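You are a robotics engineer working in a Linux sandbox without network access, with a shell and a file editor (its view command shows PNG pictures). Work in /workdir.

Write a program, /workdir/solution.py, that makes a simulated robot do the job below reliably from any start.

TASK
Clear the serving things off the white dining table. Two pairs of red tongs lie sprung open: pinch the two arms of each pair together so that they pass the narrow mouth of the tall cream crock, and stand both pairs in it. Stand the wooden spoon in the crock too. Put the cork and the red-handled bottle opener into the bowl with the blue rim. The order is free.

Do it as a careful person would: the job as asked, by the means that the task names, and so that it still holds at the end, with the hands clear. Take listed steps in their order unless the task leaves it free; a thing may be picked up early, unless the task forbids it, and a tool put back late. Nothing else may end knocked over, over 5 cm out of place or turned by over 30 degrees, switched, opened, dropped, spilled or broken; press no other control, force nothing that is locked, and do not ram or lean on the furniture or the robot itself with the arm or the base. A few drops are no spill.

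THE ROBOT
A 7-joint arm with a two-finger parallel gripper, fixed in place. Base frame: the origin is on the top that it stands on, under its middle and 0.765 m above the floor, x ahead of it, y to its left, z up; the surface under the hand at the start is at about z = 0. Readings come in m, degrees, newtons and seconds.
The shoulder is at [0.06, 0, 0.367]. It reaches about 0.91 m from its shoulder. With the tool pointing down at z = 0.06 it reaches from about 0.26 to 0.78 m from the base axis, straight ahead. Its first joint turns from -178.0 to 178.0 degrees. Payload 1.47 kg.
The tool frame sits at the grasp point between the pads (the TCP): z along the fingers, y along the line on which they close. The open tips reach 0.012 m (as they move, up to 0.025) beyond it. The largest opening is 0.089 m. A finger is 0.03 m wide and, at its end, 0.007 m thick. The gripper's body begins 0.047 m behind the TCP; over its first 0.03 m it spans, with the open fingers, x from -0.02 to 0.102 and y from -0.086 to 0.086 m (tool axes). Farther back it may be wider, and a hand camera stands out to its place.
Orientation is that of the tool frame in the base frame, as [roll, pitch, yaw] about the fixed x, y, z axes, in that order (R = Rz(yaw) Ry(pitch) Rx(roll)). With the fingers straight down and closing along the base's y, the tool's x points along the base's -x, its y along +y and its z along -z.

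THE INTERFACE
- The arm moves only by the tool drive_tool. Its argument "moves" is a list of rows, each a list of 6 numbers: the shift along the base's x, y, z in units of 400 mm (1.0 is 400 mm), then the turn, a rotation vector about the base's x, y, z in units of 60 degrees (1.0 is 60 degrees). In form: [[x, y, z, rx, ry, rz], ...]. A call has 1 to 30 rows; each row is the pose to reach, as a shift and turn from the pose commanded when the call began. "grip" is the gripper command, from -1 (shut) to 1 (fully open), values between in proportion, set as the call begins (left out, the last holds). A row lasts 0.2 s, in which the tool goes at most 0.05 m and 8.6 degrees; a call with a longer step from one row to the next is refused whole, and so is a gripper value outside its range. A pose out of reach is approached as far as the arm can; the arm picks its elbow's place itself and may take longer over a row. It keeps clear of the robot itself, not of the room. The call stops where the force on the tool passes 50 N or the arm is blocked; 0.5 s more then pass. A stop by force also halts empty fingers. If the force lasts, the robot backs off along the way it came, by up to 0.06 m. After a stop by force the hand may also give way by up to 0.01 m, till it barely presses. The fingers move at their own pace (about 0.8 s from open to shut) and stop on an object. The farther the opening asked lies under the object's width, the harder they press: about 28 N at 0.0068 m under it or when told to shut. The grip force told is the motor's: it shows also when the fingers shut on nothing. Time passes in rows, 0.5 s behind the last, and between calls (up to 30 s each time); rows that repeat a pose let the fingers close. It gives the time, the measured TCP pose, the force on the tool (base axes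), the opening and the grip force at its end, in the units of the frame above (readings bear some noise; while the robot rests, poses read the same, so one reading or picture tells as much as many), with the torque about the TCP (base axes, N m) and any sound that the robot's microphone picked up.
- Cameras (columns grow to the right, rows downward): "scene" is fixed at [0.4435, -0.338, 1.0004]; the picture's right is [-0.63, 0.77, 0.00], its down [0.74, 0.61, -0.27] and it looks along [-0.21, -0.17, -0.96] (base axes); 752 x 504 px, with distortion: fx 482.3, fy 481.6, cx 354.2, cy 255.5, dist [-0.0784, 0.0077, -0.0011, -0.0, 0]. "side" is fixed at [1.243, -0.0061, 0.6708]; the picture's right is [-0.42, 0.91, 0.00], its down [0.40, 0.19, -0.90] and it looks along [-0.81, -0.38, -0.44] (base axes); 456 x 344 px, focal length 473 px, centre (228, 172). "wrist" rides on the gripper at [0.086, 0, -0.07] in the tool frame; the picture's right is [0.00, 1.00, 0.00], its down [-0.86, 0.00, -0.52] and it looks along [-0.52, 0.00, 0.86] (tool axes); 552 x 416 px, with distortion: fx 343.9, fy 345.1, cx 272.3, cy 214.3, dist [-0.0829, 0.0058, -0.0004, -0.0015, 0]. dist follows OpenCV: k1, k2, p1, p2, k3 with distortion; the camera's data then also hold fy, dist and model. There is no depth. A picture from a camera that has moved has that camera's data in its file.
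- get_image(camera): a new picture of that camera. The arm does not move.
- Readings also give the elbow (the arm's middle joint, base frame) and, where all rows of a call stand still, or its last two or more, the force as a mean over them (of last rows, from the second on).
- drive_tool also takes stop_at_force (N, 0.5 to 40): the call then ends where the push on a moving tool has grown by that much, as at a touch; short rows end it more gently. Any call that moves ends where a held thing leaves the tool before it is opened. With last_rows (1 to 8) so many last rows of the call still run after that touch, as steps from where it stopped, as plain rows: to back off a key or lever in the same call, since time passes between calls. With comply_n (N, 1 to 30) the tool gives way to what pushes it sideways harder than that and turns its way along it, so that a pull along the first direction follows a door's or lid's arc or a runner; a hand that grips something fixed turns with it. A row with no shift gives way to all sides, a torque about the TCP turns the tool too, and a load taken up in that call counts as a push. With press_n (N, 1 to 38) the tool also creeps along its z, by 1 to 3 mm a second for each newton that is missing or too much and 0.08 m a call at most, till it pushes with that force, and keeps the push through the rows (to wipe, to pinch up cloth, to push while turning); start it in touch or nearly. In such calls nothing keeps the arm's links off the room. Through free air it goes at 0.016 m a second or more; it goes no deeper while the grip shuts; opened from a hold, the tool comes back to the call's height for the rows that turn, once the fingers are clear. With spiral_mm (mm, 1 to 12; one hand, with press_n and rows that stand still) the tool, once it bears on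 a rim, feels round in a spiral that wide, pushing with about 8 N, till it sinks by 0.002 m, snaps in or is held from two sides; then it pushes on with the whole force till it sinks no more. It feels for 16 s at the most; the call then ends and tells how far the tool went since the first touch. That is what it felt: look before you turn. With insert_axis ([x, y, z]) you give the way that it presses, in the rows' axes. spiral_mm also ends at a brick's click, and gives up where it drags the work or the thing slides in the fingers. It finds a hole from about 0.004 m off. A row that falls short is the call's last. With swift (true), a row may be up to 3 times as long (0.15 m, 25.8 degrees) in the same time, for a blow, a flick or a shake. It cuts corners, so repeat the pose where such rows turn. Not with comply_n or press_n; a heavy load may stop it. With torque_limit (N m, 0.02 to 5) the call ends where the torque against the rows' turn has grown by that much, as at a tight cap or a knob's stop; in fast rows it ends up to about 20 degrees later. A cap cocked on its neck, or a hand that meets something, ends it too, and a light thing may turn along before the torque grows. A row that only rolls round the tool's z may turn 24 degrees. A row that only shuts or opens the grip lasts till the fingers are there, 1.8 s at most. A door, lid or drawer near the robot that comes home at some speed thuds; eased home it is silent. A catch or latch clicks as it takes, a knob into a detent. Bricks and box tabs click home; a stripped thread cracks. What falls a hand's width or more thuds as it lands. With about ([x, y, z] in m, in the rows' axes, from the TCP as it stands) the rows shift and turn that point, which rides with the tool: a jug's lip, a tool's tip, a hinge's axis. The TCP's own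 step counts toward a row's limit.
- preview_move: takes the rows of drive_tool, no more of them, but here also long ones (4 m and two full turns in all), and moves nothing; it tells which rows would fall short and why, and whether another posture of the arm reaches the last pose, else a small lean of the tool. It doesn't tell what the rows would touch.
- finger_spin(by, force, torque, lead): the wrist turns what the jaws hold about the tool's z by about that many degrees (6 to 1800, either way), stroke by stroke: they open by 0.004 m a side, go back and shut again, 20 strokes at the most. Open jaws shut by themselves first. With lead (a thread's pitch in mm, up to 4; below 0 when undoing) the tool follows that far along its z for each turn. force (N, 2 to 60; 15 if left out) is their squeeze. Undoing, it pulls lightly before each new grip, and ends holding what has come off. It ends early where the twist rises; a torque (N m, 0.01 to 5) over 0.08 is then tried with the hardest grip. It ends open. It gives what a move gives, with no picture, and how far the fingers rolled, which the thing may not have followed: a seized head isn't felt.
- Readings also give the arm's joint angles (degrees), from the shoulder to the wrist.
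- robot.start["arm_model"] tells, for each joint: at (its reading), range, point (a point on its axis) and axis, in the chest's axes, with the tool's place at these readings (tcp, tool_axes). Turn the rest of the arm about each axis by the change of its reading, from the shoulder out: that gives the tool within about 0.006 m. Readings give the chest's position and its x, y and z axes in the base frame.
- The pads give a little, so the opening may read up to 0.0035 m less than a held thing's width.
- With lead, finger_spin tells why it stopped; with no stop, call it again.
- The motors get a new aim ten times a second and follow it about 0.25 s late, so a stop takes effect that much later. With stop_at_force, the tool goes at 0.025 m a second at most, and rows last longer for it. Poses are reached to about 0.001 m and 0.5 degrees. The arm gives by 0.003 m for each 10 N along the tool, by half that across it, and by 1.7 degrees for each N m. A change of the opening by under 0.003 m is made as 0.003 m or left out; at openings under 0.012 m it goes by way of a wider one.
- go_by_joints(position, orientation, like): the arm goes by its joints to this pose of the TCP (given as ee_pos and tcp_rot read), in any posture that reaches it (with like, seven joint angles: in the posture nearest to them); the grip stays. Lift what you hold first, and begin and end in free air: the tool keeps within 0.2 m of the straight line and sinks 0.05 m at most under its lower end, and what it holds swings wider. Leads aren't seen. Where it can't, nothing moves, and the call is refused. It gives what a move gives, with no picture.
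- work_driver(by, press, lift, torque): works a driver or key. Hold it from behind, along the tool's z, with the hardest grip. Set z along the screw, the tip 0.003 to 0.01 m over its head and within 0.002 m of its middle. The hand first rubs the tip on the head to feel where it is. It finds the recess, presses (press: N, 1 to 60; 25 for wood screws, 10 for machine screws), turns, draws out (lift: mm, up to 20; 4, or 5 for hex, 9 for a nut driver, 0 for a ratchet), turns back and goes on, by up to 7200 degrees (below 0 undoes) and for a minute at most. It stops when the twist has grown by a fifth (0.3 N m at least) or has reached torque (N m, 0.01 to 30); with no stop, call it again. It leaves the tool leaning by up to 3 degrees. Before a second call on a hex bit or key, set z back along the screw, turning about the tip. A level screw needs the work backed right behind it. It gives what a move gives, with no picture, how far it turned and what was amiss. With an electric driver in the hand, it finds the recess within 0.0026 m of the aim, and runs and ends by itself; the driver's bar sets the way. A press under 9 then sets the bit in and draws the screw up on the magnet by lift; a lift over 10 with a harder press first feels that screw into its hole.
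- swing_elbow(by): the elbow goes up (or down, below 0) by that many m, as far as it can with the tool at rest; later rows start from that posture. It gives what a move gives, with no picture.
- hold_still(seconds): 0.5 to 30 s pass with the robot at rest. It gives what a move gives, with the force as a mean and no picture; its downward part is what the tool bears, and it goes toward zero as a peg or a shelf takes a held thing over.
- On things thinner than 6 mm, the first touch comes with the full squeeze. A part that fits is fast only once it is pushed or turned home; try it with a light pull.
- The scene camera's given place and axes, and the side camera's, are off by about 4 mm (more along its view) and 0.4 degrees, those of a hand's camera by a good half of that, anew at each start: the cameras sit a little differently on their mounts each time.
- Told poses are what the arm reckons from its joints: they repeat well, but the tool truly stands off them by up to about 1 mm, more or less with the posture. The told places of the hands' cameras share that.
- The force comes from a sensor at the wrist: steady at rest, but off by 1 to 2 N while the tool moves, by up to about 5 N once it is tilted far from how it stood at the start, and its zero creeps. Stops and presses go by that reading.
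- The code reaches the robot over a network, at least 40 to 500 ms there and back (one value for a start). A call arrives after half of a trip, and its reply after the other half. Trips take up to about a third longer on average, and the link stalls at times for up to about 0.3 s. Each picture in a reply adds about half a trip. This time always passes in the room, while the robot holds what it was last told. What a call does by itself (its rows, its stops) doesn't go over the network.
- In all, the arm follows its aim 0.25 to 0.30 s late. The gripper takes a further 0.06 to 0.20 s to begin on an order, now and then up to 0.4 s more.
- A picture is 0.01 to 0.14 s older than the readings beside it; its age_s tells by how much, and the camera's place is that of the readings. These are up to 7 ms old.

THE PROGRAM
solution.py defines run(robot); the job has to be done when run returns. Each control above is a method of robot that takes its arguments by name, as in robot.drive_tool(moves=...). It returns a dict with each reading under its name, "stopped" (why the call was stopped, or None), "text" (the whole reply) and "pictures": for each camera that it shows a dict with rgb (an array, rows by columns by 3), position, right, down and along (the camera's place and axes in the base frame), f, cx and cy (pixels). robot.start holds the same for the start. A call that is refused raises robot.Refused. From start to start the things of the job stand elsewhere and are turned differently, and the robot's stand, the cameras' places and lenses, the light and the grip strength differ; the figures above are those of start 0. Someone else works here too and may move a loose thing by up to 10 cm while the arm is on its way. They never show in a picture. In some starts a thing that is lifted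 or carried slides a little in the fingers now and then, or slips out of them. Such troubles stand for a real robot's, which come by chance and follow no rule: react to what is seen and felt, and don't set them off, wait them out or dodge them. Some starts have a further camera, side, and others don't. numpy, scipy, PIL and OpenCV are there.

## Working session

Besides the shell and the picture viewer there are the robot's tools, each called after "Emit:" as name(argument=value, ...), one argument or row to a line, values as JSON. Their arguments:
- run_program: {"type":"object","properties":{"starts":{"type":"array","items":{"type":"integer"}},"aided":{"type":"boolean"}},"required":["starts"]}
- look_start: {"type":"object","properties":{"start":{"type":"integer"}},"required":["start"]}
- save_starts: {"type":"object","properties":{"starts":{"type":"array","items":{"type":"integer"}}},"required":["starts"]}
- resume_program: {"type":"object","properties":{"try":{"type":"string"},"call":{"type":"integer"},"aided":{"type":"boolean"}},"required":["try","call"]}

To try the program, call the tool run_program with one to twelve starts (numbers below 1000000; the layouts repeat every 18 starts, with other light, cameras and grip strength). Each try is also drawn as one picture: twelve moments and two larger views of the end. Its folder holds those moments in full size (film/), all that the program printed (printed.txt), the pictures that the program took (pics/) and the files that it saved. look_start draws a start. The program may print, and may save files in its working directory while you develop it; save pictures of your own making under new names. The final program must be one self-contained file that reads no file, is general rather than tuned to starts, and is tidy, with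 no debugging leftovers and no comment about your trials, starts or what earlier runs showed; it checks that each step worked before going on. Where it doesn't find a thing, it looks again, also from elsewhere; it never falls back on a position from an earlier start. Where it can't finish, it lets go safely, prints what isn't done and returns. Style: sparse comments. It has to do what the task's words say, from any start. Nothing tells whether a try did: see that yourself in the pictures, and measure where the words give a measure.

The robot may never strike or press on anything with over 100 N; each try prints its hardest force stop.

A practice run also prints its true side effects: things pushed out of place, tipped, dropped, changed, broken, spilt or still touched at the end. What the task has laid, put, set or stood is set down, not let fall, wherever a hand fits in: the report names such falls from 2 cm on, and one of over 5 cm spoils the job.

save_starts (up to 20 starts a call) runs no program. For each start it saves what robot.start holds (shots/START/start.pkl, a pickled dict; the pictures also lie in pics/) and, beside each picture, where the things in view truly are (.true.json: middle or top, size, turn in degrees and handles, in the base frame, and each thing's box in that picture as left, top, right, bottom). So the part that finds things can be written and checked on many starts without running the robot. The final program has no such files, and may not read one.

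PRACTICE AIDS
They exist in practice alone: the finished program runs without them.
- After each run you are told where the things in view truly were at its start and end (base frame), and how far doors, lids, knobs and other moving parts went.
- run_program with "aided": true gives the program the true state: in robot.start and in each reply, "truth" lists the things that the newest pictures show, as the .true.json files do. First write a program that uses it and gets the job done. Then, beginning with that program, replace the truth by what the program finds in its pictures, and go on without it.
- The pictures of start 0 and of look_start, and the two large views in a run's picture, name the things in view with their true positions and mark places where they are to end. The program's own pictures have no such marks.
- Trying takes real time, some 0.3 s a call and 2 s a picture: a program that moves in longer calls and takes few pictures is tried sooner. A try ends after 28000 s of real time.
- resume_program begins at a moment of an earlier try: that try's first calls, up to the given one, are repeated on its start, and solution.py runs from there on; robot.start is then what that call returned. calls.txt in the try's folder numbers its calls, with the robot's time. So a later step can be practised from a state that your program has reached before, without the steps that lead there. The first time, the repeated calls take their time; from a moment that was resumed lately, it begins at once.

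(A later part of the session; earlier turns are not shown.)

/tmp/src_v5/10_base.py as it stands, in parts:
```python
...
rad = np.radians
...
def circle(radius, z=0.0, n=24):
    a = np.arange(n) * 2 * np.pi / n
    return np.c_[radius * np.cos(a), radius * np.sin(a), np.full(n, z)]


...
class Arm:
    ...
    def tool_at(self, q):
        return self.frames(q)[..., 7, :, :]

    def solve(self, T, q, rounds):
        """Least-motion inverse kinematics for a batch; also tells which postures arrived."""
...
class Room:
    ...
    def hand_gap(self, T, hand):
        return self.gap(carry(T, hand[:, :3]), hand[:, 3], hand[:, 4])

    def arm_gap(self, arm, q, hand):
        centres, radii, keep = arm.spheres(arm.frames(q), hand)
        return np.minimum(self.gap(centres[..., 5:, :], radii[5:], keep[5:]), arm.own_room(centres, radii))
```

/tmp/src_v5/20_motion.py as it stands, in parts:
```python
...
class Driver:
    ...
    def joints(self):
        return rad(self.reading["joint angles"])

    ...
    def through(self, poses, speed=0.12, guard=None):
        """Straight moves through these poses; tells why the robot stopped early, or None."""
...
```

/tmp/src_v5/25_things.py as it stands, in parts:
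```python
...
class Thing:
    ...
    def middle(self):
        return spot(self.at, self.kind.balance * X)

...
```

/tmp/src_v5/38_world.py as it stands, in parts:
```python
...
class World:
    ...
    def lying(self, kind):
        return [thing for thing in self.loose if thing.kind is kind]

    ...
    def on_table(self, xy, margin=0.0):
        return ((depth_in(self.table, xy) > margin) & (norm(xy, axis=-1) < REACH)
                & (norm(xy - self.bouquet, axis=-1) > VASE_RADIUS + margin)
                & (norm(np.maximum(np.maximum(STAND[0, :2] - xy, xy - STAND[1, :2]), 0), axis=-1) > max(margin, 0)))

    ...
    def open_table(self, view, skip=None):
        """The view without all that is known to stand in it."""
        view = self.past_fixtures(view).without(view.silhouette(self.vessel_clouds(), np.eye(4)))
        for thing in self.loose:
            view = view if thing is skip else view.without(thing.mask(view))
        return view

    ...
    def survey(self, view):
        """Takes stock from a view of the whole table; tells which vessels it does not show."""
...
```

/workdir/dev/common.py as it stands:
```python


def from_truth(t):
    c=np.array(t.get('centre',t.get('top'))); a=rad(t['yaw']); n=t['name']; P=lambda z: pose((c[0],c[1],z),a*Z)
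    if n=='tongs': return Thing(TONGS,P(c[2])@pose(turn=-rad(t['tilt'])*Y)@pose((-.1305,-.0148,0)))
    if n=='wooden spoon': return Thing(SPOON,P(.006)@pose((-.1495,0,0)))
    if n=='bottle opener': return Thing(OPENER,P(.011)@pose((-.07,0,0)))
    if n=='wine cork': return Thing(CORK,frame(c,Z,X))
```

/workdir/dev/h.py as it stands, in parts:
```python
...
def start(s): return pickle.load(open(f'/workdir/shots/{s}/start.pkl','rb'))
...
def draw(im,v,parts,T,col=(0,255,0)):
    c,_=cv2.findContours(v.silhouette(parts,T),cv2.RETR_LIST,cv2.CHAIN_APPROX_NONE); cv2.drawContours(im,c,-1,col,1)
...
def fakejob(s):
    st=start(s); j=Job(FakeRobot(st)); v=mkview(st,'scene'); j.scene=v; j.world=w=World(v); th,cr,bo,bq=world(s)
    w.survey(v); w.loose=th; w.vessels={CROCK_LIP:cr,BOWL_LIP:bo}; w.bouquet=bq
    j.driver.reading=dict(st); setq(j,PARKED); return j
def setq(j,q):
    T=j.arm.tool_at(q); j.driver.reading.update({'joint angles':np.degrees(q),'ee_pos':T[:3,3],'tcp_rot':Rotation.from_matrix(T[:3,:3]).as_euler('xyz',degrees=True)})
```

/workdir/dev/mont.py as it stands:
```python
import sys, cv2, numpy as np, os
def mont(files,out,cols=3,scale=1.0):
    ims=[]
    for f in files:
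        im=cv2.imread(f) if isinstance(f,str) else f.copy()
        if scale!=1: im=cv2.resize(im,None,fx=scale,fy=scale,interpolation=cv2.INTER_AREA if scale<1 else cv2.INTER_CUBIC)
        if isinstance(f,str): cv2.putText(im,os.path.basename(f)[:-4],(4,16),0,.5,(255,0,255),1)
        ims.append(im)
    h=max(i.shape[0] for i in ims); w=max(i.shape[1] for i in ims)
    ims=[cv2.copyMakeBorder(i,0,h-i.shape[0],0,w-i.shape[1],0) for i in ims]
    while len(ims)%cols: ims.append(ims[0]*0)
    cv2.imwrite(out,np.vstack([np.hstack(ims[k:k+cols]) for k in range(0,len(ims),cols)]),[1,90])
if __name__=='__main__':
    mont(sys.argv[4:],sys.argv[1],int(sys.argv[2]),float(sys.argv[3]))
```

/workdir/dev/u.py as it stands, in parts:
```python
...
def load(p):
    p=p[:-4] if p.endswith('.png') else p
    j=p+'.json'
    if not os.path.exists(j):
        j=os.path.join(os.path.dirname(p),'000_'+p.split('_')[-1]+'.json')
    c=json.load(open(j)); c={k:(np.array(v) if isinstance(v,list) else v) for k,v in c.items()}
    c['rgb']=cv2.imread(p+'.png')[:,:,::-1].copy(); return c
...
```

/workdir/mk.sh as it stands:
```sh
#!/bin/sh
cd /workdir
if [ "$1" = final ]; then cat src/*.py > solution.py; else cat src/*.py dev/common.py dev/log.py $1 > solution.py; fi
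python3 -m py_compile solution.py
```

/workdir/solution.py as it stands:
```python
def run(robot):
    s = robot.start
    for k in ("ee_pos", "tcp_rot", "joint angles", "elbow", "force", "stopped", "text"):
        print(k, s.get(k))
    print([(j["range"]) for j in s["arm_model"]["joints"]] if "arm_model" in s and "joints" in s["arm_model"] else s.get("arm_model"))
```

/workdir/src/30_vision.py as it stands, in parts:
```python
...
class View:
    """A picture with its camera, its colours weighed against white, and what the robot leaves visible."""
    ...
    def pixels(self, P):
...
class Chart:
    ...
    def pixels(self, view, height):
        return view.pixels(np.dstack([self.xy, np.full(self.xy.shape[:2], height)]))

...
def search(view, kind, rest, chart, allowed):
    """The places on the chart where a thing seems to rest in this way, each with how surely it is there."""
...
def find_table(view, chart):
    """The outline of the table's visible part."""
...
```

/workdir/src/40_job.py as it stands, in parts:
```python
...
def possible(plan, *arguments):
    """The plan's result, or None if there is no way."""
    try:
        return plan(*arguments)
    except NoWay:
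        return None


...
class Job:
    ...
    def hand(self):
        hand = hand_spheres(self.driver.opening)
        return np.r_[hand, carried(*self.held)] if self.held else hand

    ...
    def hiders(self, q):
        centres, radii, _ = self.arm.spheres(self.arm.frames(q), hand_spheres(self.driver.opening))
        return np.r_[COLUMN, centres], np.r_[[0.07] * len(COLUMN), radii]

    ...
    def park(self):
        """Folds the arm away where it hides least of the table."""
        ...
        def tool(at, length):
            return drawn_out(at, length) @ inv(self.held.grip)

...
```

```bash
cd /workdir && ./mk.sh final && cmp solution.py /tmp/final_v3.py; sed -n '1,/^class Driver/p' src/20_motion.py
```

```text
# ---------------------------------------------------------------- planning

# Each track is a row of tool poses that begins in free air.
Ways = collections.namedtuple("Ways", "tracks prices")
AMPLE = 0.025
JOINT_WEIGHT = np.array([1.2, 1.2, 0.8, 0.8, 0.5, 0.5, 0.35])


def gather(pairs):
    tracks, prices = zip(*pairs) if pairs else (np.zeros((0, 1, 4, 4)), ())
    return Ways(np.array(tracks), np.array(prices, float))


def joint_distance(a, b):
    return norm((a - b) * JOINT_WEIGHT, axis=-1)


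class Planner:
    def __init__(self, arm):
        self.arm = arm
        self.rng = np.random.default_rng(1)

    def shortlist(self, room, ways, hand, count):
        """The cheapest ways that are in reach and clear for the hand, and their prices."""
        stretch = self.arm.stretch(ways.tracks).max(1)
        prices = ways.prices + 400 * np.maximum(stretch - 0.93, 0) ** 2
        order = np.argsort(prices, kind="stable")
        order = order[(stretch[order] < 0.988) & np.isfinite(prices[order])]
        able = np.zeros(0, int)
        while len(order) and len(able) < count:
            batch, order = order[:100], order[100:]
            batch = batch[room.hand_gap(ways.tracks[batch, -1], hand) > 0]
            able = np.r_[able, batch[room.hand_gap(ways.tracks[batch], hand).min(1) > 0]]
        prices[able] += 25 * np.maximum(0.012 - room.hand_gap(ways.tracks[able], hand[:len(PALM)]).min(1), 0)
        return able[np.argsort(prices[able], kind="stable")[:count]], prices

    def postures(self, room, ways, hand, now):
        """Clear postures for the best ways: each one's way, the joints along it, and a cost."""
        arm, tracks = self.arm, ways.tracks
        able, prices = self.shortlist(room, ways, hand, 60)
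        which = np.repeat(able, max(16, 240 // max(len(able), 1)))
        if len(which):
            seeds = arm.seeds(tracks[which, 0], self.rng)
            seeds[np.unique(which, return_index=True)[1]] = now
            q, ok = arm.solve(tracks[which, 0], seeds, 22)
            which, path = which[ok], [q[ok]]
        if not len(which):
            return which, np.zeros((0, tracks.shape[1], 7)), np.zeros(0)
        good = np.ones(len(which), bool)
        for k in range(1, tracks.shape[1]):
            q, ok = arm.solve(tracks[which, k], path[-1], 6)
            good &= ok & (np.abs(q - path[-1]).max(1) < rad(30))
            path.append(q)
        path = np.stack(path, 1)
        slack = arm.slack(path).min(1)
        good &= (slack > rad(12)) & (path[..., 3].min(1) > rad(35)) & (np.abs(path[..., 2]).max(1) < rad(110))
        which, path, slack = which[good], path[good], slack[good]
        if not len(which):
            return which, path, np.zeros(0)
        gap = room.arm_gap(arm, path, hand).min(1)
        links = room.arm_gap(arm, path, hand[:7]).min(1)
        cost = (prices[which] + 60 * np.maximum(0.025 - links, 0) + 3 * np.maximum(rad(30) - slack, 0)
                + 0.15 * np.abs(path[:, 0, [2, 4]]).sum(1)
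                + 0.15 * joint_distance(path[:, 0], now))
        return which[gap > 0], path[gap > 0], cost[gap > 0]

    def offers(self, room, ways, hand, now):
        """Ways with a posture to begin them in: first from the cheapest, then from ever wider samples."""
        for share in (1, 0.5, 0.15, 0.04):
            prices = np.where(self.rng.random(len(ways.prices)) < share, ways.prices, np.inf)
            which, paths, costs = self.postures(room, Ways(ways.tracks, prices), hand, now)
            yield from ((which[k], paths[k, 0]) for k in np.argsort(costs))

    def straight(self, room, q, poses, hand):
        """The gaps on the way from the posture q straight through these poses, and the posture at the end."""
        path = [q]
        for B in poses:
            A = self.arm.tool_at(path[-1])
            steps = int(max(norm(B[:3, 3] - A[:3, 3]) / 0.02, norm(turn_between(A, B)) / 0.08)) + 1
            for t in np.linspace(0, 1, steps + 1)[1:]:
                q, ok = self.arm.solve(blend(A, B, t)[None], path[-1][None], 4)
                if not ok[0] or self.arm.slack(q[0]) < rad(4) or np.abs(q - path[-1]).max() > rad(20):
                    return np.array([0, -np.inf]), q[0]
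                path.append(q[0])
        return room.arm_gap(self.arm, np.array(path), hand), path[-1]

    def standoff(self, room, q, hand):
        """The posture with ample room, or with the most, to which a short straight move leads from q."""
        arm, tool, lengths = self.arm, self.arm.tool_at(q), 0.02 * np.arange(7)
        directions = unit(np.r_[[Z, -tool[:3, 2]], circle(1, 1, 8), circle(1, 0.2, 8)])
        path, able = [np.tile(q, (len(directions), 1))], [np.ones(len(directions), bool)]
        for length in lengths[1:]:
            step, ok = arm.solve(np.array([pose(length * way) @ tool for way in directions]), path[-1], 5)
            ok &= (np.abs(step - path[-1]).max(1) < rad(12)) & (arm.slack(step) > rad(10))
            path.append(step)
            able.append(able[-1] & ok)
        gaps = room.arm_gap(arm, np.array(path), hand)
        worth = np.where(able & (np.minimum.accumulate(gaps) > gaps[0] - 0.002),
                         np.minimum(gaps, AMPLE) - 0.04 * lengths[:, None], -np.inf)
        step, way = np.unravel_index(worth.argmax(), worth.shape)
        return path[step][way] if step else q

    def route(self, room, a, b, hand, toll=None):
        """Joint waypoints from a to b, by a lazily checked roadmap; toll prices the tool's poses."""
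        arm, rng = self.arm, self.rng
        spare = np.minimum(room.arm_gap(arm, np.array([a, b]), hand) - 0.002, 0.02)

        def price(p, q):
            way = np.linspace(p, q, int(joint_distance(p, q) / 0.045) + 3)
            need = np.minimum(0.02, np.minimum(spare[0] + 0.05 * joint_distance(way, a),
                                               spare[1] + 0.05 * joint_distance(way, b)))
            if (room.arm_gap(arm, way, hand) < need).any():
                return np.inf
            return 0.15 + joint_distance(p, q) * (1 + (toll(arm.tool_at(way)) if toll else 0))

        direct = price(a, b)
        if direct < 0.2 + 1.15 * joint_distance(a, b):
            return [a, b]
        A, B = arm.tool_at(a), arm.tool_at(b)
        for count, spread in ((120, 0.25), (260, 0.6), (400, 0.35), (500, 0.8)):
            t = np.clip(rng.uniform(-0.2, 1.2, count), 0, 1)
            seeds = a + t[:, None] * (b - a)
            poses = np.array([pose(rng.normal(0, 0.15 * spread, 3) + rng.uniform(0, 0.2 + spread / 3) * Z)
                              @ blend(A, B, s) for s in t])
            nodes = np.r_[arm.solve(poses, seeds, 12)[0],
                          seeds + rng.normal(0, spread, (count, 7)) - rng.uniform(0, 0.6, (count, 1)) * np.eye(7)[1]]
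            nodes = nodes[(arm.slack(nodes) > rad(10)) & (nodes[:, 3] > rad(22))]
            nodes = np.r_[[a, b], nodes[room.arm_gap(arm, nodes, hand) > AMPLE]]
            cost = 0.15 + joint_distance(nodes[:, None], nodes)
            if toll:
                own = np.array([toll(T[None]) for T in arm.tool_at(nodes)])
                cost += (cost - 0.15) * (own[:, None] + own) / 2
            known = np.zeros(cost.shape, bool)
            cost[0, 1], known[0, 1] = direct, True
            for _ in range(900):
                total, before = dijkstra(cost, indices=0, return_predecessors=True)
                if not np.isfinite(total[1]):
                    break
                way = [1]
                while way[0]:
                    way.insert(0, before[way[0]])
                open_edges = [(i, j) for i, j in zip(way, way[1:]) if not known[i, j]]
                if not open_edges:
                    return list(nodes[way])
                for i, j in open_edges:
                    cost[i, j] = cost[j, i] = price(nodes[i], nodes[j])
                    known[i, j] = known[j, i] = True
            if np.isfinite(direct):
                return [a, b]
        raise NoWay("no clear way for the arm")


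# ---------------------------------------------------------------- driving

class Driver:
```

```bash
cd /workdir && cat dev/log.py
```

```text
# ---- development logging
import time as _time, traceback as _tb, faulthandler as _fh, resource as _rs
_run = run; VERBOSE=False
def run(robot):
    np.set_printoptions(precision=4,suppress=True,linewidth=200)
    f=open('log.txt','w'); S=dict(depth=0,pic=0,truth=[],job=None,call=0); dumps={}
    def L(*a):
        j=S['job']; t=j.driver.reading.get('time',0) if j else 0
        print(f'{t:6.1f} c{S["call"]:<3d}'+' '*S['depth'],*a,file=f,flush=True)
    def ts(t):
        a=t.at; return f'{t.kind.name[:5]}@{t.middle.round(4)} yaw{np.degrees(np.arctan2(a[1,0],a[0,0])):.1f} el{np.degrees(np.arcsin(np.clip(a[2,0],-1,1))):.1f}'
    def true(kind,near):
        c=[x for x in (from_truth(t) for t in S['truth'] if 'yaw' in t and 'tilt' in t) if x and x.kind is kind]
        return min(c,key=lambda x:norm(x.middle-near)) if c else None
    def err(t):
        x=true(t.kind,t.middle)
        if x is None: return ''
        d=(t.middle-x.middle)*1e3; return f' e({d[0]:.0f},{d[1]:.0f},{np.degrees(np.cross(x.at[:3,0],t.at[:3,0])[2]):.0f}d)'
    def gs(h):
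        if not h: return 'None'
        g=h.grip; return f'st{inv(g)[:3,3].round(4)} ax{g[:3,0].round(3)}'
    def fmt(a):
        if isinstance(a,Thing): return ts(a)
        if isinstance(a,(Kind,Rim)): return a.name
        if isinstance(a,(bool,int,str,np.bool_)) or a is None: return str(a)
        if isinstance(a,float): return f'{a:.4f}'
        if isinstance(a,np.ndarray) and a.size<=3: return str(a)
        return '.'
    class R:
        Refused=robot.Refused; start=robot.start
        def __getattr__(s,n):
            def call(**k):
                S['call']+=1; dt=_time.process_time()-S.get('t',0)
                if dt>8: L('SLOW',round(dt),'rssMB',_rs.getrusage(0).ru_maxrss//1024)
                _fh.cancel_dump_traceback_later()
                try: r=getattr(robot,n)(**k)
                except robot.Refused as e: L('REFUSED',n,str(e)[:150]); raise
                S['t']=_time.process_time(); _fh.dump_traceback_later(60,repeat=True,file=f)
                if n=='get_image':
                    S['pic']+=1; S['truth']=r.get('truth',[]); L('pic',S['pic'],k['camera'])
                elif r.get('stopped') or 'grip' in k or r.get('sound'): L(n,'grip' if 'grip' in k else '',(r.get('stopped') or '')[:40],r.get('sound') or '','p',np.array(r['ee_pos']),'w',r['grip_width'],'F',r['force'])
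                return r
            return call
    def wrap(cls,name,after=None,quiet=False):
        old=getattr(cls,name)
        def new(self,*a,**k):
            if not quiet: L(name,*map(fmt,a))
            S['depth']+=1; t0=_time.process_time()
            try: r=old(self,*a,**k)
            except Trouble as e: L('!!',name,type(e).__name__,e); raise
            finally: S['depth']-=1
            if after and (txt:=after(self,r,*a)) is not None: L('->',name,txt,f'cpu{_time.process_time()-t0:.0f}' if _time.process_time()-t0>2 else '')
            return r
        setattr(cls,name,new)
    def wrapf(name,after):
        old=globals()[name]
        def new(*a):
            r=old(*a); L(name,after(r,*a)); return r
        globals()[name]=new
    def vt(n):
        t=[t for t in S['truth'] if n in t['name']]; return np.array(t[0].get('centre',t[0].get('top'))[:2]) if t else None
    for n in 'take lift lay_in_bowl stand_in_crock lay_on_table draw_crock put_crock_back recover withdraw sweep peer_at clear_away look_for'.split(): wrap(Job,n)
    wrap(Job,'insert',lambda j,r,*a:f'{r} clr {j.clearance():.4f}')
    wrap(Job,'set_down',lambda j,r,*a:f'{r:.4f} F{j.driver.force}',True)
    wrap(Job,'align_cameras',lambda j,r:j.scene_shift)
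    wrap(Job,'way_aside',lambda j,r,*a:r)
    wrap(Job,'go',lambda j,r,q,*_:f'{np.degrees(q).round()} off{np.degrees(j.driver.joints-q).round()}',True)
    wrap(Planner,'standoff',lambda p,r,room,q,h:None if r is q else f'{norm((p.arm.tool_at(r)-p.arm.tool_at(q))[:3,3]):.2f} gaps {room.arm_gap(p.arm,np.array([q,r]),h).round(3)}',True)
    def sw(d,r,a,b,*_):
        dev=d.arm.apart(b,d.joints)
        return f'{np.degrees(b).round()} off{np.degrees(d.joints-b).round()} dev{dev:.3f}' if dev>.02 or VERBOSE else None
    wrap(Driver,'swing',sw,True)
    wrap(Job,'refind',lambda j,r,*a:ts(r)+err(r),True)
    def raw(j):
        at=j.driver.tool@j.held.grip; m=spot(at,.13*X); c=[t for t in S['truth'] if t['name']==j.held.kind.name and norm(np.array(t['centre'])-m)<.06]
        if c: print(json.dumps(dict(at=at.tolist(),tool=j.driver.tool.tolist(),t=c[0],pic=S['pic'])),file=G,flush=True)
        return ''
    import json; G=open('held.txt','w')
    wrap(Job,'find_grip',lambda j,r,*a:gs(j.held)+raw(j),True)
    wrap(World,'spot_vessel',lambda w,r,v,rim,*_:f'{rim.name} {r} '+(f'e{((w.vessels[rim]-vt(rim.name))*1e3).round()}' if rim in w.vessels and vt(rim.name) is not None else str(w.vessels.get(rim))),True)
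    wrap(World,'spot_in_bowl',lambda w,r,v,k:f'{k.name} {r}',True)
    wrap(World,'survey',lambda w,r,v:f'lost {[x.name for x in r]} stood {[k.name for k in w.stood]} laid {[k.name for k in w.laid]} clutter {len(w.clutter)}'+''.join(f' | {t.kind.name[:3]}'+err(t) for t in w.loose),True)
    wrapf('between_pads',lambda r,a,c,t,p:str(r)+err(t))
    wrapf('inside_crock',lambda r,*a:str(r))
    wrapf('in_hand',lambda r,*a:f'q{r[1]:.2f}')
    _fr=find_rim
    def fr(view,rim,middle,reach,allowed=None):
        r=_fr(view,rim,middle,reach,allowed)
        if allowed is None: L('find_rim',rim.name,r[0]-middle,f'{r[1]:.2f} vis{r[2]:.2f}')
        return r
    globals()['find_rim']=fr
    oi=Job.__init__
    def init(j,r): oi(j,r); S['job']=j
    Job.__init__=init
    if 'prepare' in globals(): prepare()
    try: _run(R())
    except Exception: L(_tb.format_exc()); raise
    _fh.cancel_dump_traceback_later(); L('END cpu',_time.process_time(),'rssMB',_rs.getrusage(0).ru_maxrss//1024); json.dump(S['truth'],open('end.json','w'))
```

```bash
cd /workdir && wc -l runs/036_start339/calls.txt; sed -n '/^class Arm/,/^class Room/p' src/10_base.py; cat > dev/probe339.py <<'E'

def run(robot):
    np.set_printoptions(precision=3,suppress=True,linewidth=200)
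    arm=Arm(robot.start); d=Driver(robot,arm)
    print('at',d.tool[:3,3],np.degrees(d.joints), robot.start['text'][:0])
    a=d.joints; b=PARKED+(rad(40),0,0,0,0,0,a[6])
    for t in (0.05,0.1,0.2,0.5,1):
        q=a+(b-a)*t; T=arm.tool_at(q)
        try:
            r=robot.go_by_joints(position=T[:3,3].tolist(),orientation=Rotation.from_matrix(T[:3,:3]).as_euler('xyz',degrees=True).tolist(),like=np.degrees(q).tolist())
            print(t,'ok',np.degrees(q).round(),r['joint angles'],r['stopped'])
        except robot.Refused as e: print(t,'refused',np.degrees(q).round(),T[:3,3],e)
E
cat src/*.py dev/probe339.py > solution.py
```

```text
157 runs/036_start339/calls.txt
class Arm:
    def __init__(self, start):
        model = start["arm_model"]
        chest = np.eye(4)
        chest[:3] = np.c_[np.transpose(start["chest axes"]), start["chest position"]]
        self.low, self.high = rad(model["range"]).T
        self.tool = chest @ frame(model["tcp"], model["tool_axes"][0], model["tool_axes"][2])
        self._set_joints(carry(chest, np.array(model["point"])), unit(np.array(model["axis"]) @ chest[:3, :3].T))
        zero = self.frames(-rad(model["at"]))
        self.tool = zero[7]
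        self._set_joints(*self._joints(zero))
        self.shoulder = self.point[1]

    def _set_joints(self, point, axis):
        self.point, self.axis = point, axis
        self.cross = np.array([np.cross(np.eye(3), a) for a in axis])

    def _joints(self, F):
        R = F[..., :7, :3, :3]
        return (R @ self.point[..., None])[..., 0] + F[..., :7, :3, 3], (R @ self.axis[..., None])[..., 0]

    def frames(self, q):
        """The motions of the seven links, then the tool's pose."""
        a = q[..., None, None]
        R = np.eye(3) + np.sin(a) * self.cross + (1 - np.cos(a)) * (self.cross @ self.cross)
        F = np.zeros(q.shape[:-1] + (8, 4, 4))
        F[..., :7, :3, :3] = R
        F[..., :7, :3, 3] = self.point - (R @ self.point[..., None])[..., 0]
        F[..., 3, 3] = 1
        F[..., 7, :, :] = self.tool
        for j in range(1, 8):
            F[..., j, :, :] = F[..., j - 1, :, :] @ F[..., j, :, :]
        return F

    def tool_at(self, q):
        return self.frames(q)[..., 7, :, :]

    def solve(self, T, q, rounds):
        """Least-motion inverse kinematics for a batch; also tells which postures arrived."""
        for _ in range(rounds):
            F = self.frames(q)
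            miss = np.c_[T[..., :3, 3] - F[:, 7, :3, 3], 0.3 * turn_between(F[:, 7], T)]
            point, axis = self._joints(F)
            J = np.concatenate([np.cross(axis, F[:, 7:, :3, 3] - point), 0.3 * axis], -1)
            step = (J @ np.linalg.solve(J.swapaxes(1, 2) @ J + 1e-4 * np.eye(6), miss[..., None]))[..., 0]
            q = np.clip(q + step / np.maximum(1, np.abs(step).max(1, keepdims=True) / 0.5), self.low, self.high)
        return q, norm(miss, axis=1) < 0.001

    def slack(self, q):
        """How far the joints are from their limits."""
        return np.minimum(q - self.low, self.high - q).min(-1)

    def stretch(self, T):
        """The share of the arm's length that these tool poses need at least."""
        wrist = T[..., :3, 3] - 0.247 * T[..., :3, 2] - self.shoulder
        axial = (wrist * T[..., :3, 2]).sum(-1)
        return np.hypot(axial, norm(np.cross(wrist, T[..., :3, 2]), axis=-1) - 0.076) / 0.649

    def seeds(self, T, rng):
        away = T[:, :3, 3] - 0.2 * T[:, :3, 2] - self.shoulder
        swing = rng.uniform(-1, 1, (len(T), 1))
        q = rad(rng.uniform([-10, 10, -10, 40, -100, -70, -140], [10, 50, 10, 120, 100, 130, 140], (len(T), 7))
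                + swing * [-50, 0, 95, 0, -60, 0, 0] + np.abs(swing) * [0, 50, 0, 0, 0, 0, 0])
        q[:, 0] += np.arctan2(away[:, 1], away[:, 0])
        return q

    def spheres(self, F, hand):
        """Centres, radii and the room to keep, for the links and the given spheres of the tool."""
        links = F[..., LINKS[:, 0], :3, :]
        centres = (links[..., :3] @ (LINKS[:, 1:4] / 1000 + self.shoulder)[..., None])[..., 0] + links[..., 3]
        return (np.concatenate([centres, carry(F[..., 7, :, :], hand[:, :3])], -2),
                np.r_[LINKS[:, 4] / 1000, hand[:, 3]], np.r_[np.full(len(LINKS), 0.012), hand[:, 4]])

    def apart(self, a, b):
        """How far the arm lies apart in two postures, from the elbow on."""
        centres = self.spheres(self.frames(np.array([a, b])), hand_spheres(OPEN))[0][:, 9:]
        return norm(centres[0] - centres[1], axis=1).max()

    @staticmethod
    def own_room(centres, radii):
        """The gap between what the wrist carries and the arm up to its forearm."""
        near, far = centres[..., :18, :], centres[..., len(LINKS) + 6:, :]
        squared = ((near ** 2).sum(-1)[..., None] + (far ** 2).sum(-1)[..., None, :]
                   - 2 * near @ far.swapaxes(-1, -2))
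        return (np.sqrt(np.abs(squared)) - radii[:18, None] - radii[len(LINKS) + 6:]).min((-1, -2))


# ---------------------------------------------------------------- obstacles

STAND = np.array([(-0.17, -0.15, -0.1), (0.15, 0.23, 0.11)])
BOUQUET_TOP, BOUQUET_RADIUS, VASE_RADIUS = 0.435, 0.145, 0.047
FAR = 0.05


class Room:
```

Emit:
resume_program(
  try="036_start339",
  call=80,
)

```text
start 339: the program ran to its end; ended at 189 s after 5 calls; force stops 0; side effects: none; picture: runs/038_start339/film.png
truly, at the start (base frame, m): wine cork middle [0.489, -0.571, 0.022], turned -121.0 degrees; breakfast bowl middle [0.148, -0.742, 0.033], turned 135.0 degrees; bottle opener middle [-0.007, -0.53, 0.012], turned 135.0 degrees; wooden spoon middle [0.148, -0.544, 0.008], turned -135.0 degrees; tongs middle [0.375, -0.311, 0.013], turned -135.0 degrees; tongs middle [0.198, -0.309, 0.015], turned 47.0 degrees; tied bouquet middle [-0.042, -0.297, 0.214], turned 135.0 degrees; glass vase middle [-0.042, -0.297, 0.118], turned 135.0 degrees; utensil crock middle [0.339, -0.535, 0.101], turned 109.0 degrees
truly, at the end (base frame, m): wine cork middle [0.122, -0.73, 0.033], turned -153.0 degrees; breakfast bowl middle [0.143, -0.739, 0.033], turned 135.0 degrees; bottle opener middle [0.131, -0.759, 0.05], turned -122.0 degrees; wooden spoon middle [0.148, -0.544, 0.008], turned -135.0 degrees; tongs middle [0.375, -0.311, 0.013], turned -135.0 degrees; tongs middle [0.198, -0.309, 0.015], turned 47.0 degrees
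at [-0.36   0.298  0.133] [106.8  60.6  65.1  95.9 -69.1  92.4  -8.9] 
0.05 ok [103.  56.  62.  97. -66.  92.  -9.] [103.2, 56.0, 62.2, 97.6, -65.9, 92.4, -8.9] None
0.1 ok [100.  51.  59.  99. -62.  92.  -9.] [99.8, 51.6, 59.2, 98.8, -62.6, 92.6, -8.7] None
0.2 ok [ 93.  41.  52. 102. -55.  92.  -9.] [93.8, 40.7, 51.2, 102.1, -54.7, 91.1, -9.3] None
0.5 ok [ 73.  13.  33. 110. -35.  91.  -9.] [72.5, 12.9, 33.5, 110.6, -34.7, 91.2, -8.7] None
1 ok [ 40. -35.   0. 125.   0.  90.  -9.] [39.6, -35.3, 0.3, 125.2, 0.1, 89.9, -9.1] None
```

```bash
cd /workdir && ./mk.sh final; sed -n '/^class Room/,$p' src/10_base.py; cat > /tmp/t339.py <<'E'
exec(open('/workdir/dev/h.py').read())
j=fakejob(15); w=j.world; arm=j.arm
w.loose=[t for t in w.loose if t.kind not in FOR_BOWL]
q=rad(np.array([106.8,60.6,65.1,95.9,-69.1,92.4,-8.9])); setq(j,q); j.driver.reading['grip_width']=.0374
room=w.room(); print('gap',room.arm_gap(arm,q[None],j.hand()),room.hand_gap(j.driver.tool,j.hand()), j.driver.tool[:3,3])
def sw(a,b,splits=2):
    print('swing',np.degrees(b).round(),arm.tool_at(b)[:3,3]); setq(j,b)
def th(poses,speed=0,guard=None):
    print('through',[T[:3,3] for T in poses],guard); qq,ok=arm.solve(np.array(poses[-1:]),j.driver.joints[None],30); setq(j,qq[0])
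j.driver.swing=sw; j.driver.through=th; j.driver.grip=lambda o:None
j.park()
print('--- grips of the spoon')
spoon=w.lying(SPOON)[0]
for seed in range(8):
    j.planner.rng=np.random.default_rng(seed)
    for a1 in (40,):
        setq(j,PARKED+(rad(a1),0,0,0,0,0,0))
        plan=possible(j.plan_grip,spoon,True) or possible(j.plan_grip,spoon,False)
        print(seed,a1,np.degrees(plan[1]).round(),plan[0][0][:3,3])
E
python3 /tmp/t339.py
```

```text
class Room:
    """Free space: above the table, beside the robot's stand, the bouquet and a cloud of small things."""

    def __init__(self, bouquet, cloud=()):
        self.bouquet = bouquet
        self.tree = cKDTree(np.concatenate([[(9, 9, 9)], *cloud]))

    def distance(self, P):
        z = P[..., 2]
        stand = norm(np.maximum(np.maximum(STAND[0] - P, P - STAND[1]), 0), axis=-1)
        column = np.hypot(np.hypot(P[..., 0] - 0.06, P[..., 1]), np.maximum(z - 0.3, 0)) - 0.065
        r = norm(P[..., :2] - self.bouquet, axis=-1)
        side, top = r - BOUQUET_RADIUS + 0.02, z - BOUQUET_TOP + 0.02
        crown = np.where((side > 0) & (top > 0), np.hypot(side, top), np.maximum(side, top)) - 0.02
        crown = np.maximum(crown, 0.64 * (r - 0.05) - 0.77 * (z - 0.235))
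        vase = np.maximum(r - VASE_RADIUS, z - 0.3)
        return np.minimum.reduce([stand, column, crown, vase])

    def gap(self, P, radii, keep):
        """The least spare room of sets of spheres, up to FAR."""
        need = radii + keep
        gaps = np.minimum(self.distance(P), P[..., 2]) - need
        for group, reach in ((need > 0.03, 0.08), (need <= 0.03, 0.03)):
            low = group & (P[..., 2] < 0.31 + reach + FAR)
            near = self.tree.query(P[low], distance_upper_bound=reach + FAR)[0]
            gaps[low] = np.minimum(gaps[low], near - np.broadcast_to(need, gaps.shape)[low])
        return np.minimum(gaps.min(-1), FAR)

    def hand_gap(self, T, hand):
        return self.gap(carry(T, hand[:, :3]), hand[:, 3], hand[:, 4])

    def arm_gap(self, arm, q, hand):
        centres, radii, keep = arm.spheres(arm.frames(q), hand)
        return np.minimum(self.gap(centres[..., 5:, :], radii[5:], keep[5:]), arm.own_room(centres, radii))
gap [0.05] 0.05 [-0.3607  0.2983  0.1324]
swing [108.  37.  49. 103. -52.  92.  -9.] [-0.257   0.3427  0.208 ]
swing [108.  13.  33. 110. -35.  91.  -9.] [-0.1572  0.3551  0.3052]
swing [109. -11.  16. 118. -17.  91.  -9.] [-0.0817  0.3263  0.3947]
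swing [110. -35.   0. 125.   0.  90.  -9.] [-0.0403  0.2757  0.4678]
--- grips of the spoon
0 40 [-41.  31. -29. 126. -19.  19. -92.] [ 0.1976 -0.4944  0.0998]
1 40 [ -33.   34.  -36.  127.   -6.   18. -102.] [ 0.1976 -0.4944  0.0998]
2 40 [ -34.   33.  -35.  127.   -8.   18. -101.] [ 0.1976 -0.4944  0.0998]
3 40 [ -30.   35.  -38.  127.   -1.   18. -106.] [ 0.1976 -0.4944  0.0998]
4 40 [-43.  31. -28. 126. -21.  19. -91.] [ 0.1976 -0.4944  0.0998]
5 40 [ -28.   36.  -40.  127.    4.   18. -110.] [ 0.1976 -0.4944  0.0998]
6 40 [ -29.   36.  -39.  127.    2.   18. -108.] [ 0.1976 -0.4944  0.0998]
7 40 [ -27.   37.  -41.  127.    7.   18. -112.] [ 0.1976 -0.4944  0.0998]
```

```bash
cd /workdir && cat > solution.py <<'E'
def run(robot):
    s = robot.start
    print(s["ee_pos"], s["tcp_rot"], s["joint angles"], s["stopped"])
E
```

```text
(no output)
```

Emit:
resume_program(
  try="036_start339",
  call=71,
)

```text
start 339: the program ran to its end; ended at 165 s after 0 calls; force stops 0; side effects: none; picture: runs/039_start339/film.png
truly, at the start (base frame, m): wine cork middle [0.489, -0.571, 0.022], turned -121.0 degrees; breakfast bowl middle [0.148, -0.742, 0.033], turned 135.0 degrees; bottle opener middle [-0.007, -0.53, 0.012], turned 135.0 degrees; wooden spoon middle [0.148, -0.544, 0.008], turned -135.0 degrees; tongs middle [0.375, -0.311, 0.013], turned -135.0 degrees; tongs middle [0.198, -0.309, 0.015], turned 47.0 degrees; tied bouquet middle [-0.042, -0.297, 0.214], turned 135.0 degrees; glass vase middle [-0.042, -0.297, 0.118], turned 135.0 degrees; utensil crock middle [0.339, -0.535, 0.101], turned 109.0 degrees
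truly, at the end (base frame, m): wine cork middle [0.122, -0.73, 0.033], turned -153.0 degrees; breakfast bowl middle [0.143, -0.739, 0.033], turned 135.0 degrees; bottle opener middle [0.131, -0.759, 0.05], turned -122.0 degrees; wooden spoon middle [0.148, -0.544, 0.008], turned -135.0 degrees; tongs middle [0.375, -0.311, 0.013], turned -135.0 degrees; tongs middle [0.198, -0.309, 0.015], turned 47.0 degrees; tied bouquet middle [-0.042, -0.297, 0.214], turned 135.0 degrees
truly, parts that move: remote channel button slides from 0 (shut) to 2 (open) mm: -0 at the start, -0 to -0 on the way, -0 at the end; remote power button slides from 0 (shut) to 2 (open) mm: -0 at the start, -0 to -0 on the way, -0 at the end
[0.3141, -0.1466, 0.468] [179.9, 0.0, -56.2] [-28.8, -35.0, -0.8, 124.9, -0.5, 90.1, 26.8] None
```

Emit:
resume_program(
  try="036_start339",
  call=75,
)

```text
start 339: the program ran to its end; ended at 173 s after 0 calls; force stops 0; side effects: none; picture: runs/040_start339/film.png
truly, at the start (base frame, m): wine cork middle [0.489, -0.571, 0.022], turned -121.0 degrees; breakfast bowl middle [0.148, -0.742, 0.033], turned 135.0 degrees; bottle opener middle [-0.007, -0.53, 0.012], turned 135.0 degrees; wooden spoon middle [0.148, -0.544, 0.008], turned -135.0 degrees; tongs middle [0.375, -0.311, 0.013], turned -135.0 degrees; tongs middle [0.198, -0.309, 0.015], turned 47.0 degrees; tied bouquet middle [-0.042, -0.297, 0.214], turned 135.0 degrees; glass vase middle [-0.042, -0.297, 0.118], turned 135.0 degrees; utensil crock middle [0.339, -0.535, 0.101], turned 109.0 degrees
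truly, at the end (base frame, m): wine cork middle [0.122, -0.73, 0.033], turned -153.0 degrees; breakfast bowl middle [0.143, -0.739, 0.033], turned 135.0 degrees; bottle opener middle [0.131, -0.759, 0.05], turned -122.0 degrees; wooden spoon middle [0.148, -0.544, 0.008], turned -135.0 degrees; tongs middle [0.375, -0.311, 0.013], turned -135.0 degrees; tongs middle [0.198, -0.309, 0.015], turned 47.0 degrees
[0.1627, 0.4413, 0.2648] [154.8, 30.1, 101.8] [60.9, 21.4, 35.4, 106.8, -39.5, 87.1, 2.1] None
```

Emit:
resume_program(
  try="036_start339",
  call=78,
)

```text
start 339: the program ran to its end; ended at 178 s after 0 calls; force stops 0; side effects: none; picture: runs/041_start339/film.png
truly, at the start (base frame, m): wine cork middle [0.489, -0.571, 0.022], turned -121.0 degrees; breakfast bowl middle [0.148, -0.742, 0.033], turned 135.0 degrees; bottle opener middle [-0.007, -0.53, 0.012], turned 135.0 degrees; wooden spoon middle [0.148, -0.544, 0.008], turned -135.0 degrees; tongs middle [0.375, -0.311, 0.013], turned -135.0 degrees; tongs middle [0.198, -0.309, 0.015], turned 47.0 degrees; tied bouquet middle [-0.042, -0.297, 0.214], turned 135.0 degrees; glass vase middle [-0.042, -0.297, 0.118], turned 135.0 degrees; utensil crock middle [0.339, -0.535, 0.101], turned 109.0 degrees
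truly, at the end (base frame, m): wine cork middle [0.122, -0.73, 0.033], turned -153.0 degrees; breakfast bowl middle [0.143, -0.739, 0.033], turned 135.0 degrees; bottle opener middle [0.131, -0.759, 0.05], turned -122.0 degrees; wooden spoon middle [0.148, -0.544, 0.008], turned -135.0 degrees; tongs middle [0.375, -0.311, 0.013], turned -135.0 degrees; tongs middle [0.198, -0.309, 0.015], turned 47.0 degrees
[-0.2584, 0.3877, 0.1582] [171.2, 31.4, 178.8] [101.6, 45.2, 49.4, 98.9, -55.6, 85.0, -9.0] None
```

```bash
cd /workdir && ./mk.sh final && cmp solution.py /tmp/final_v3.py
```

```text
(no output)
```

```bash
cd /workdir && cat > /tmp/t339b.py <<'E'
exec(open('/workdir/dev/h.py').read())
R='/workdir/runs/036_start339/pics/'
j=fakejob(15)
def sv(n,a=-28.8): return View(load(R+n+'_scene.png'),*j.hiders(PARKED+(rad(a),0,0,0,0,0,0)),False)
w=World(sv('002',-88)); ims=[]
for n,a in (('007',-160),('024',150),('061',-28.8),('090',-28.8)):
    v=sv(n,a); w.survey(v); print(n,[(t.kind.name,t.middle.round(3)) for t in w.loose])
    im=load(R+n+'_scene.png')['rgb'][...,::-1].copy()
    for t in w.loose: draw(im,v,t.kind.shape.coloured,t.at)
    for T,c in ((w.table,(255,0,255)),(find_table(v,w.chart),(255,0,0))):
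        P=np.concatenate([np.linspace(a,b,200) for a,b in zip(T,np.roll(T,-1,0))])
        for p in v.pixels(np.c_[P,np.zeros(len(P))]):
            if abs(p).max()<1000: cv2.circle(im,tuple(np.round(p).astype(int)),1,c,-1)
    ims.append(im)
    w2=copy.copy(w); w2.loose=[]
    for t,q in search(w2.open_table(v),SPOON,SPOON.rests[0],w.chart,lambda xy:w.on_table(xy,-0.015)): print('    ',t.middle,q)
cv2.imwrite('/workdir/v/t.jpg',np.vstack([np.hstack(ims[:2]),np.hstack(ims[2:])]))
E
python3 /tmp/t339b.py; cat > dev/probe339.py <<'E'

def run(robot):
    np.set_printoptions(precision=3,suppress=True,linewidth=200)
    arm=Arm(robot.start); d=Driver(robot,arm)
    a=d.joints
    for j1 in (120,110,100):
      b=PARKED+(rad(j1),0,0,0,0,0,a[6])
      for t in (0.25,0.06):
        q=a+(b-a)*t; T=arm.tool_at(q)
        try:
            r=robot.go_by_joints(position=T[:3,3].tolist(),orientation=Rotation.from_matrix(T[:3,:3]).as_euler('xyz',degrees=True).tolist(),like=np.degrees(q).tolist())
            print(t,'ok',np.degrees(q).round(),r['joint angles'],r['stopped']); return
        except robot.Refused as e:
            print(t,'refused',np.degrees(q).round(),T[:3,3],e)
      print(d.through([T]),d.reading['text'][:300])
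E
cat src/*.py dev/probe339.py > solution.py
```

```text
007 [('tongs', array([ 0.203, -0.327,  0.015])), ('tongs', array([ 0.373, -0.292,  0.015])), ('wooden spoon', array([-0.406,  0.183,  0.006])), ('bottle opener', array([-0.   , -0.533,  0.011])), ('cork', array([ 0.49 , -0.569,  0.022]))]
     [ 0.1409 -0.5542  0.006 ] 0.70440656
     [-0.4229  0.1656  0.006 ] 0.76262313
     [-0.4064  0.1825  0.006 ] 0.77664626
     [ 0.1375 -0.5571  0.006 ] 0.7045941
024 [('tongs', array([ 0.203, -0.327,  0.015])), ('tongs', array([ 0.373, -0.292,  0.015])), ('wooden spoon', array([-0.42 ,  0.169,  0.006])), ('bottle opener', array([ 0.002, -0.535,  0.011])), ('cork', array([ 0.49 , -0.568,  0.022]))]
     [ 0.1408 -0.5543  0.006 ] 0.7146338
     [-0.4197  0.1693  0.006 ] 0.8463195
     [-0.418   0.1714  0.006 ] 0.84451723
     [ 0.137  -0.5579  0.006 ] 0.7120023
061 [('tongs', array([ 0.203, -0.327,  0.015])), ('tongs', array([ 0.373, -0.292,  0.015])), ('wooden spoon', array([-0.402,  0.187,  0.006])), ('cork', array([ 0.49 , -0.569,  0.022]))]
     [ 0.1409 -0.5542  0.006 ] 0.711435
     [-0.4227  0.1659  0.006 ] 0.768454
     [-0.4024  0.1867  0.006 ] 0.8495512
     [ 0.1399 -0.5551  0.006 ] 0.7151367
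090 [('tongs', array([ 0.203, -0.327,  0.015])), ('tongs', array([ 0.373, -0.292,  0.015])), ('wooden spoon', array([-0.402,  0.187,  0.006]))]
     [ 0.141 -0.554  0.006] 0.71457887
     [-0.4216  0.1671  0.006 ] 0.78134614
     [-0.4022  0.1869  0.006 ] 0.8503331
     [ 0.1399 -0.5551  0.006 ] 0.71719915
```

View /workdir/v/t.jpg

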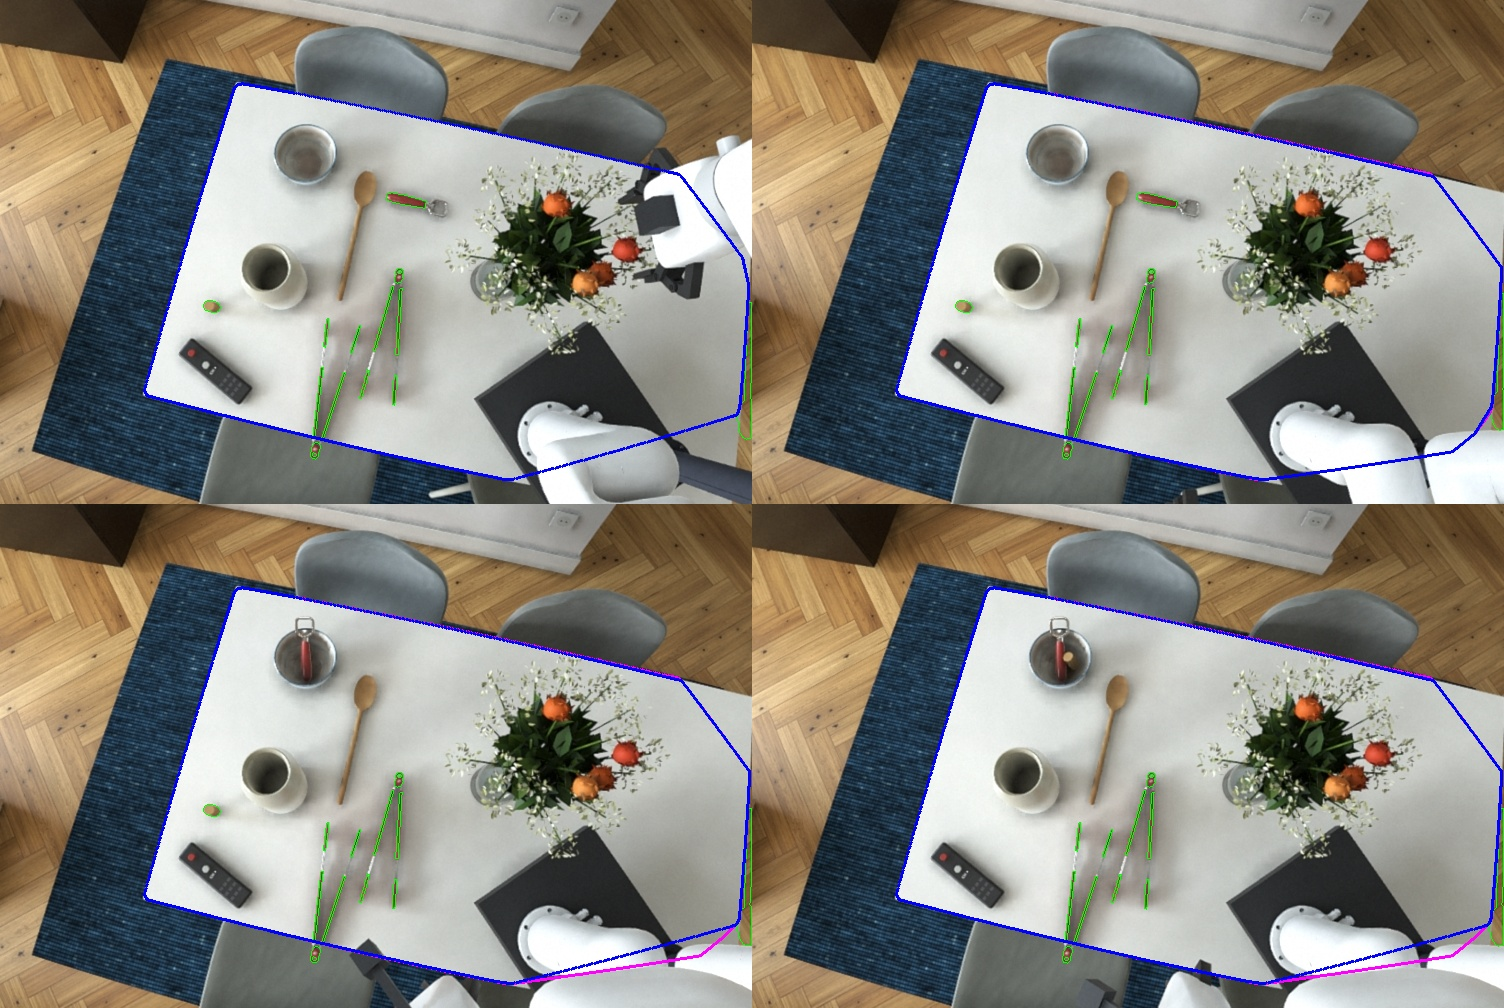

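Emit:
resume_program(
  try="036_start339",
  call=80,
)

```text
start 339: the program ran to its end; ended at 187 s after 8 calls; force stops 0; side effects: none; picture: runs/042_start339/film.png
truly, at the start (base frame, m): wine cork middle [0.489, -0.571, 0.022], turned -121.0 degrees; breakfast bowl middle [0.148, -0.742, 0.033], turned 135.0 degrees; bottle opener middle [-0.007, -0.53, 0.012], turned 135.0 degrees; wooden spoon middle [0.148, -0.544, 0.008], turned -135.0 degrees; tongs middle [0.375, -0.311, 0.013], turned -135.0 degrees; tongs middle [0.198, -0.309, 0.015], turned 47.0 degrees; tied bouquet middle [-0.042, -0.297, 0.214], turned 135.0 degrees; glass vase middle [-0.042, -0.297, 0.118], turned 135.0 degrees; utensil crock middle [0.339, -0.535, 0.101], turned 109.0 degrees
truly, at the end (base frame, m): wine cork middle [0.122, -0.73, 0.033], turned -153.0 degrees; breakfast bowl middle [0.143, -0.739, 0.033], turned 135.0 degrees; bottle opener middle [0.131, -0.759, 0.05], turned -122.0 degrees; wooden spoon middle [0.148, -0.544, 0.008], turned -135.0 degrees; tongs middle [0.375, -0.311, 0.013], turned -135.0 degrees; tongs middle [0.198, -0.309, 0.015], turned 47.0 degrees
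0.25 refused [110.  37.  49. 103. -52.  92.  -9.] [-0.271  0.329  0.208] it found no way there; nothing moved
0.06 refused [108.  55.  61.  98. -65.  92.  -9.] [-0.34   0.306  0.147] it found no way there; nothing moved
None time: 183.7
ee_pos: [-0.3401, 0.3062, 0.1473]
tcp_rot: [173.9, 31.6, -163.5]
force: [-0.3, -0.1, 0.4]
ft_torque: [0.01, -0.02, -0.01]
grip_width: 0.0374
finger_force: 0.0
joint angles: [106.1, 57.8, 64.6, 97.3, -68.0, 95.2, -7.8]
elbow: [-0.0579, 0.2367, 0.504]
joints allow a turn about the tool's z
0.25 refused [108.  37.  49. 103. -52.  92.  -9.] [-0.257  0.343  0.208] it found no way there; nothing moved
0.06 refused [107.  55.  61.  98. -65.  92.  -9.] [-0.336  0.31   0.147] it found no way there; nothing moved
None time: 185.3
ee_pos: [-0.3365, 0.3096, 0.1472]
tcp_rot: [174.3, 31.3, -163.8]
force: [-0.5, -0.4, 0.8]
ft_torque: [0.02, -0.02, 0.0]
grip_width: 0.0374
finger_force: 0.0
joint angles: [105.1, 57.7, 64.7, 97.6, -67.8, 94.8, -8.1]
elbow: [-0.0539, 0.2378, 0.505]
joints allow a turn about the tool's z o
0.25 refused [105.  37.  49. 103. -52.  92.  -9.] [-0.242  0.356  0.208] it found no way there; nothing moved
0.06 ok [106.  55.  61.  98. -65.  92.  -9.] [105.7, 56.0, 62.7, 97.5, -66.1, 93.4, -8.7] None
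```

```bash
cd /workdir && ./mk.sh final
```

```text
(no output)
```

```bash
cd /workdir && python3 - <<'E'
import cv2,numpy as np,glob
a=[cv2.imread(f) for f in ('runs/036_start339/pics/007_scene.png','runs/036_start339/film/03_60s.png','runs/036_start339/pics/000_side.png','runs/036_start338/film/03_258s.png')]
a+= [cv2.imread(f'shots/{s}/pics/000_side.png') for s in range(18) if glob.glob(f'shots/{s}/pics/000_side.png')][:5]
ims=[cv2.resize(np.clip(255*(im/255.)**.75,0,255).astype('uint8'),(500,350)) for im in a if im is not None]
ims+=[ims[0]*0]*(-len(ims)%3)
cv2.imwrite('v/t.jpg',np.vstack([np.hstack(ims[i:i+3]) for i in range(0,len(ims),3)]))
E
```

```text
(no output)
```

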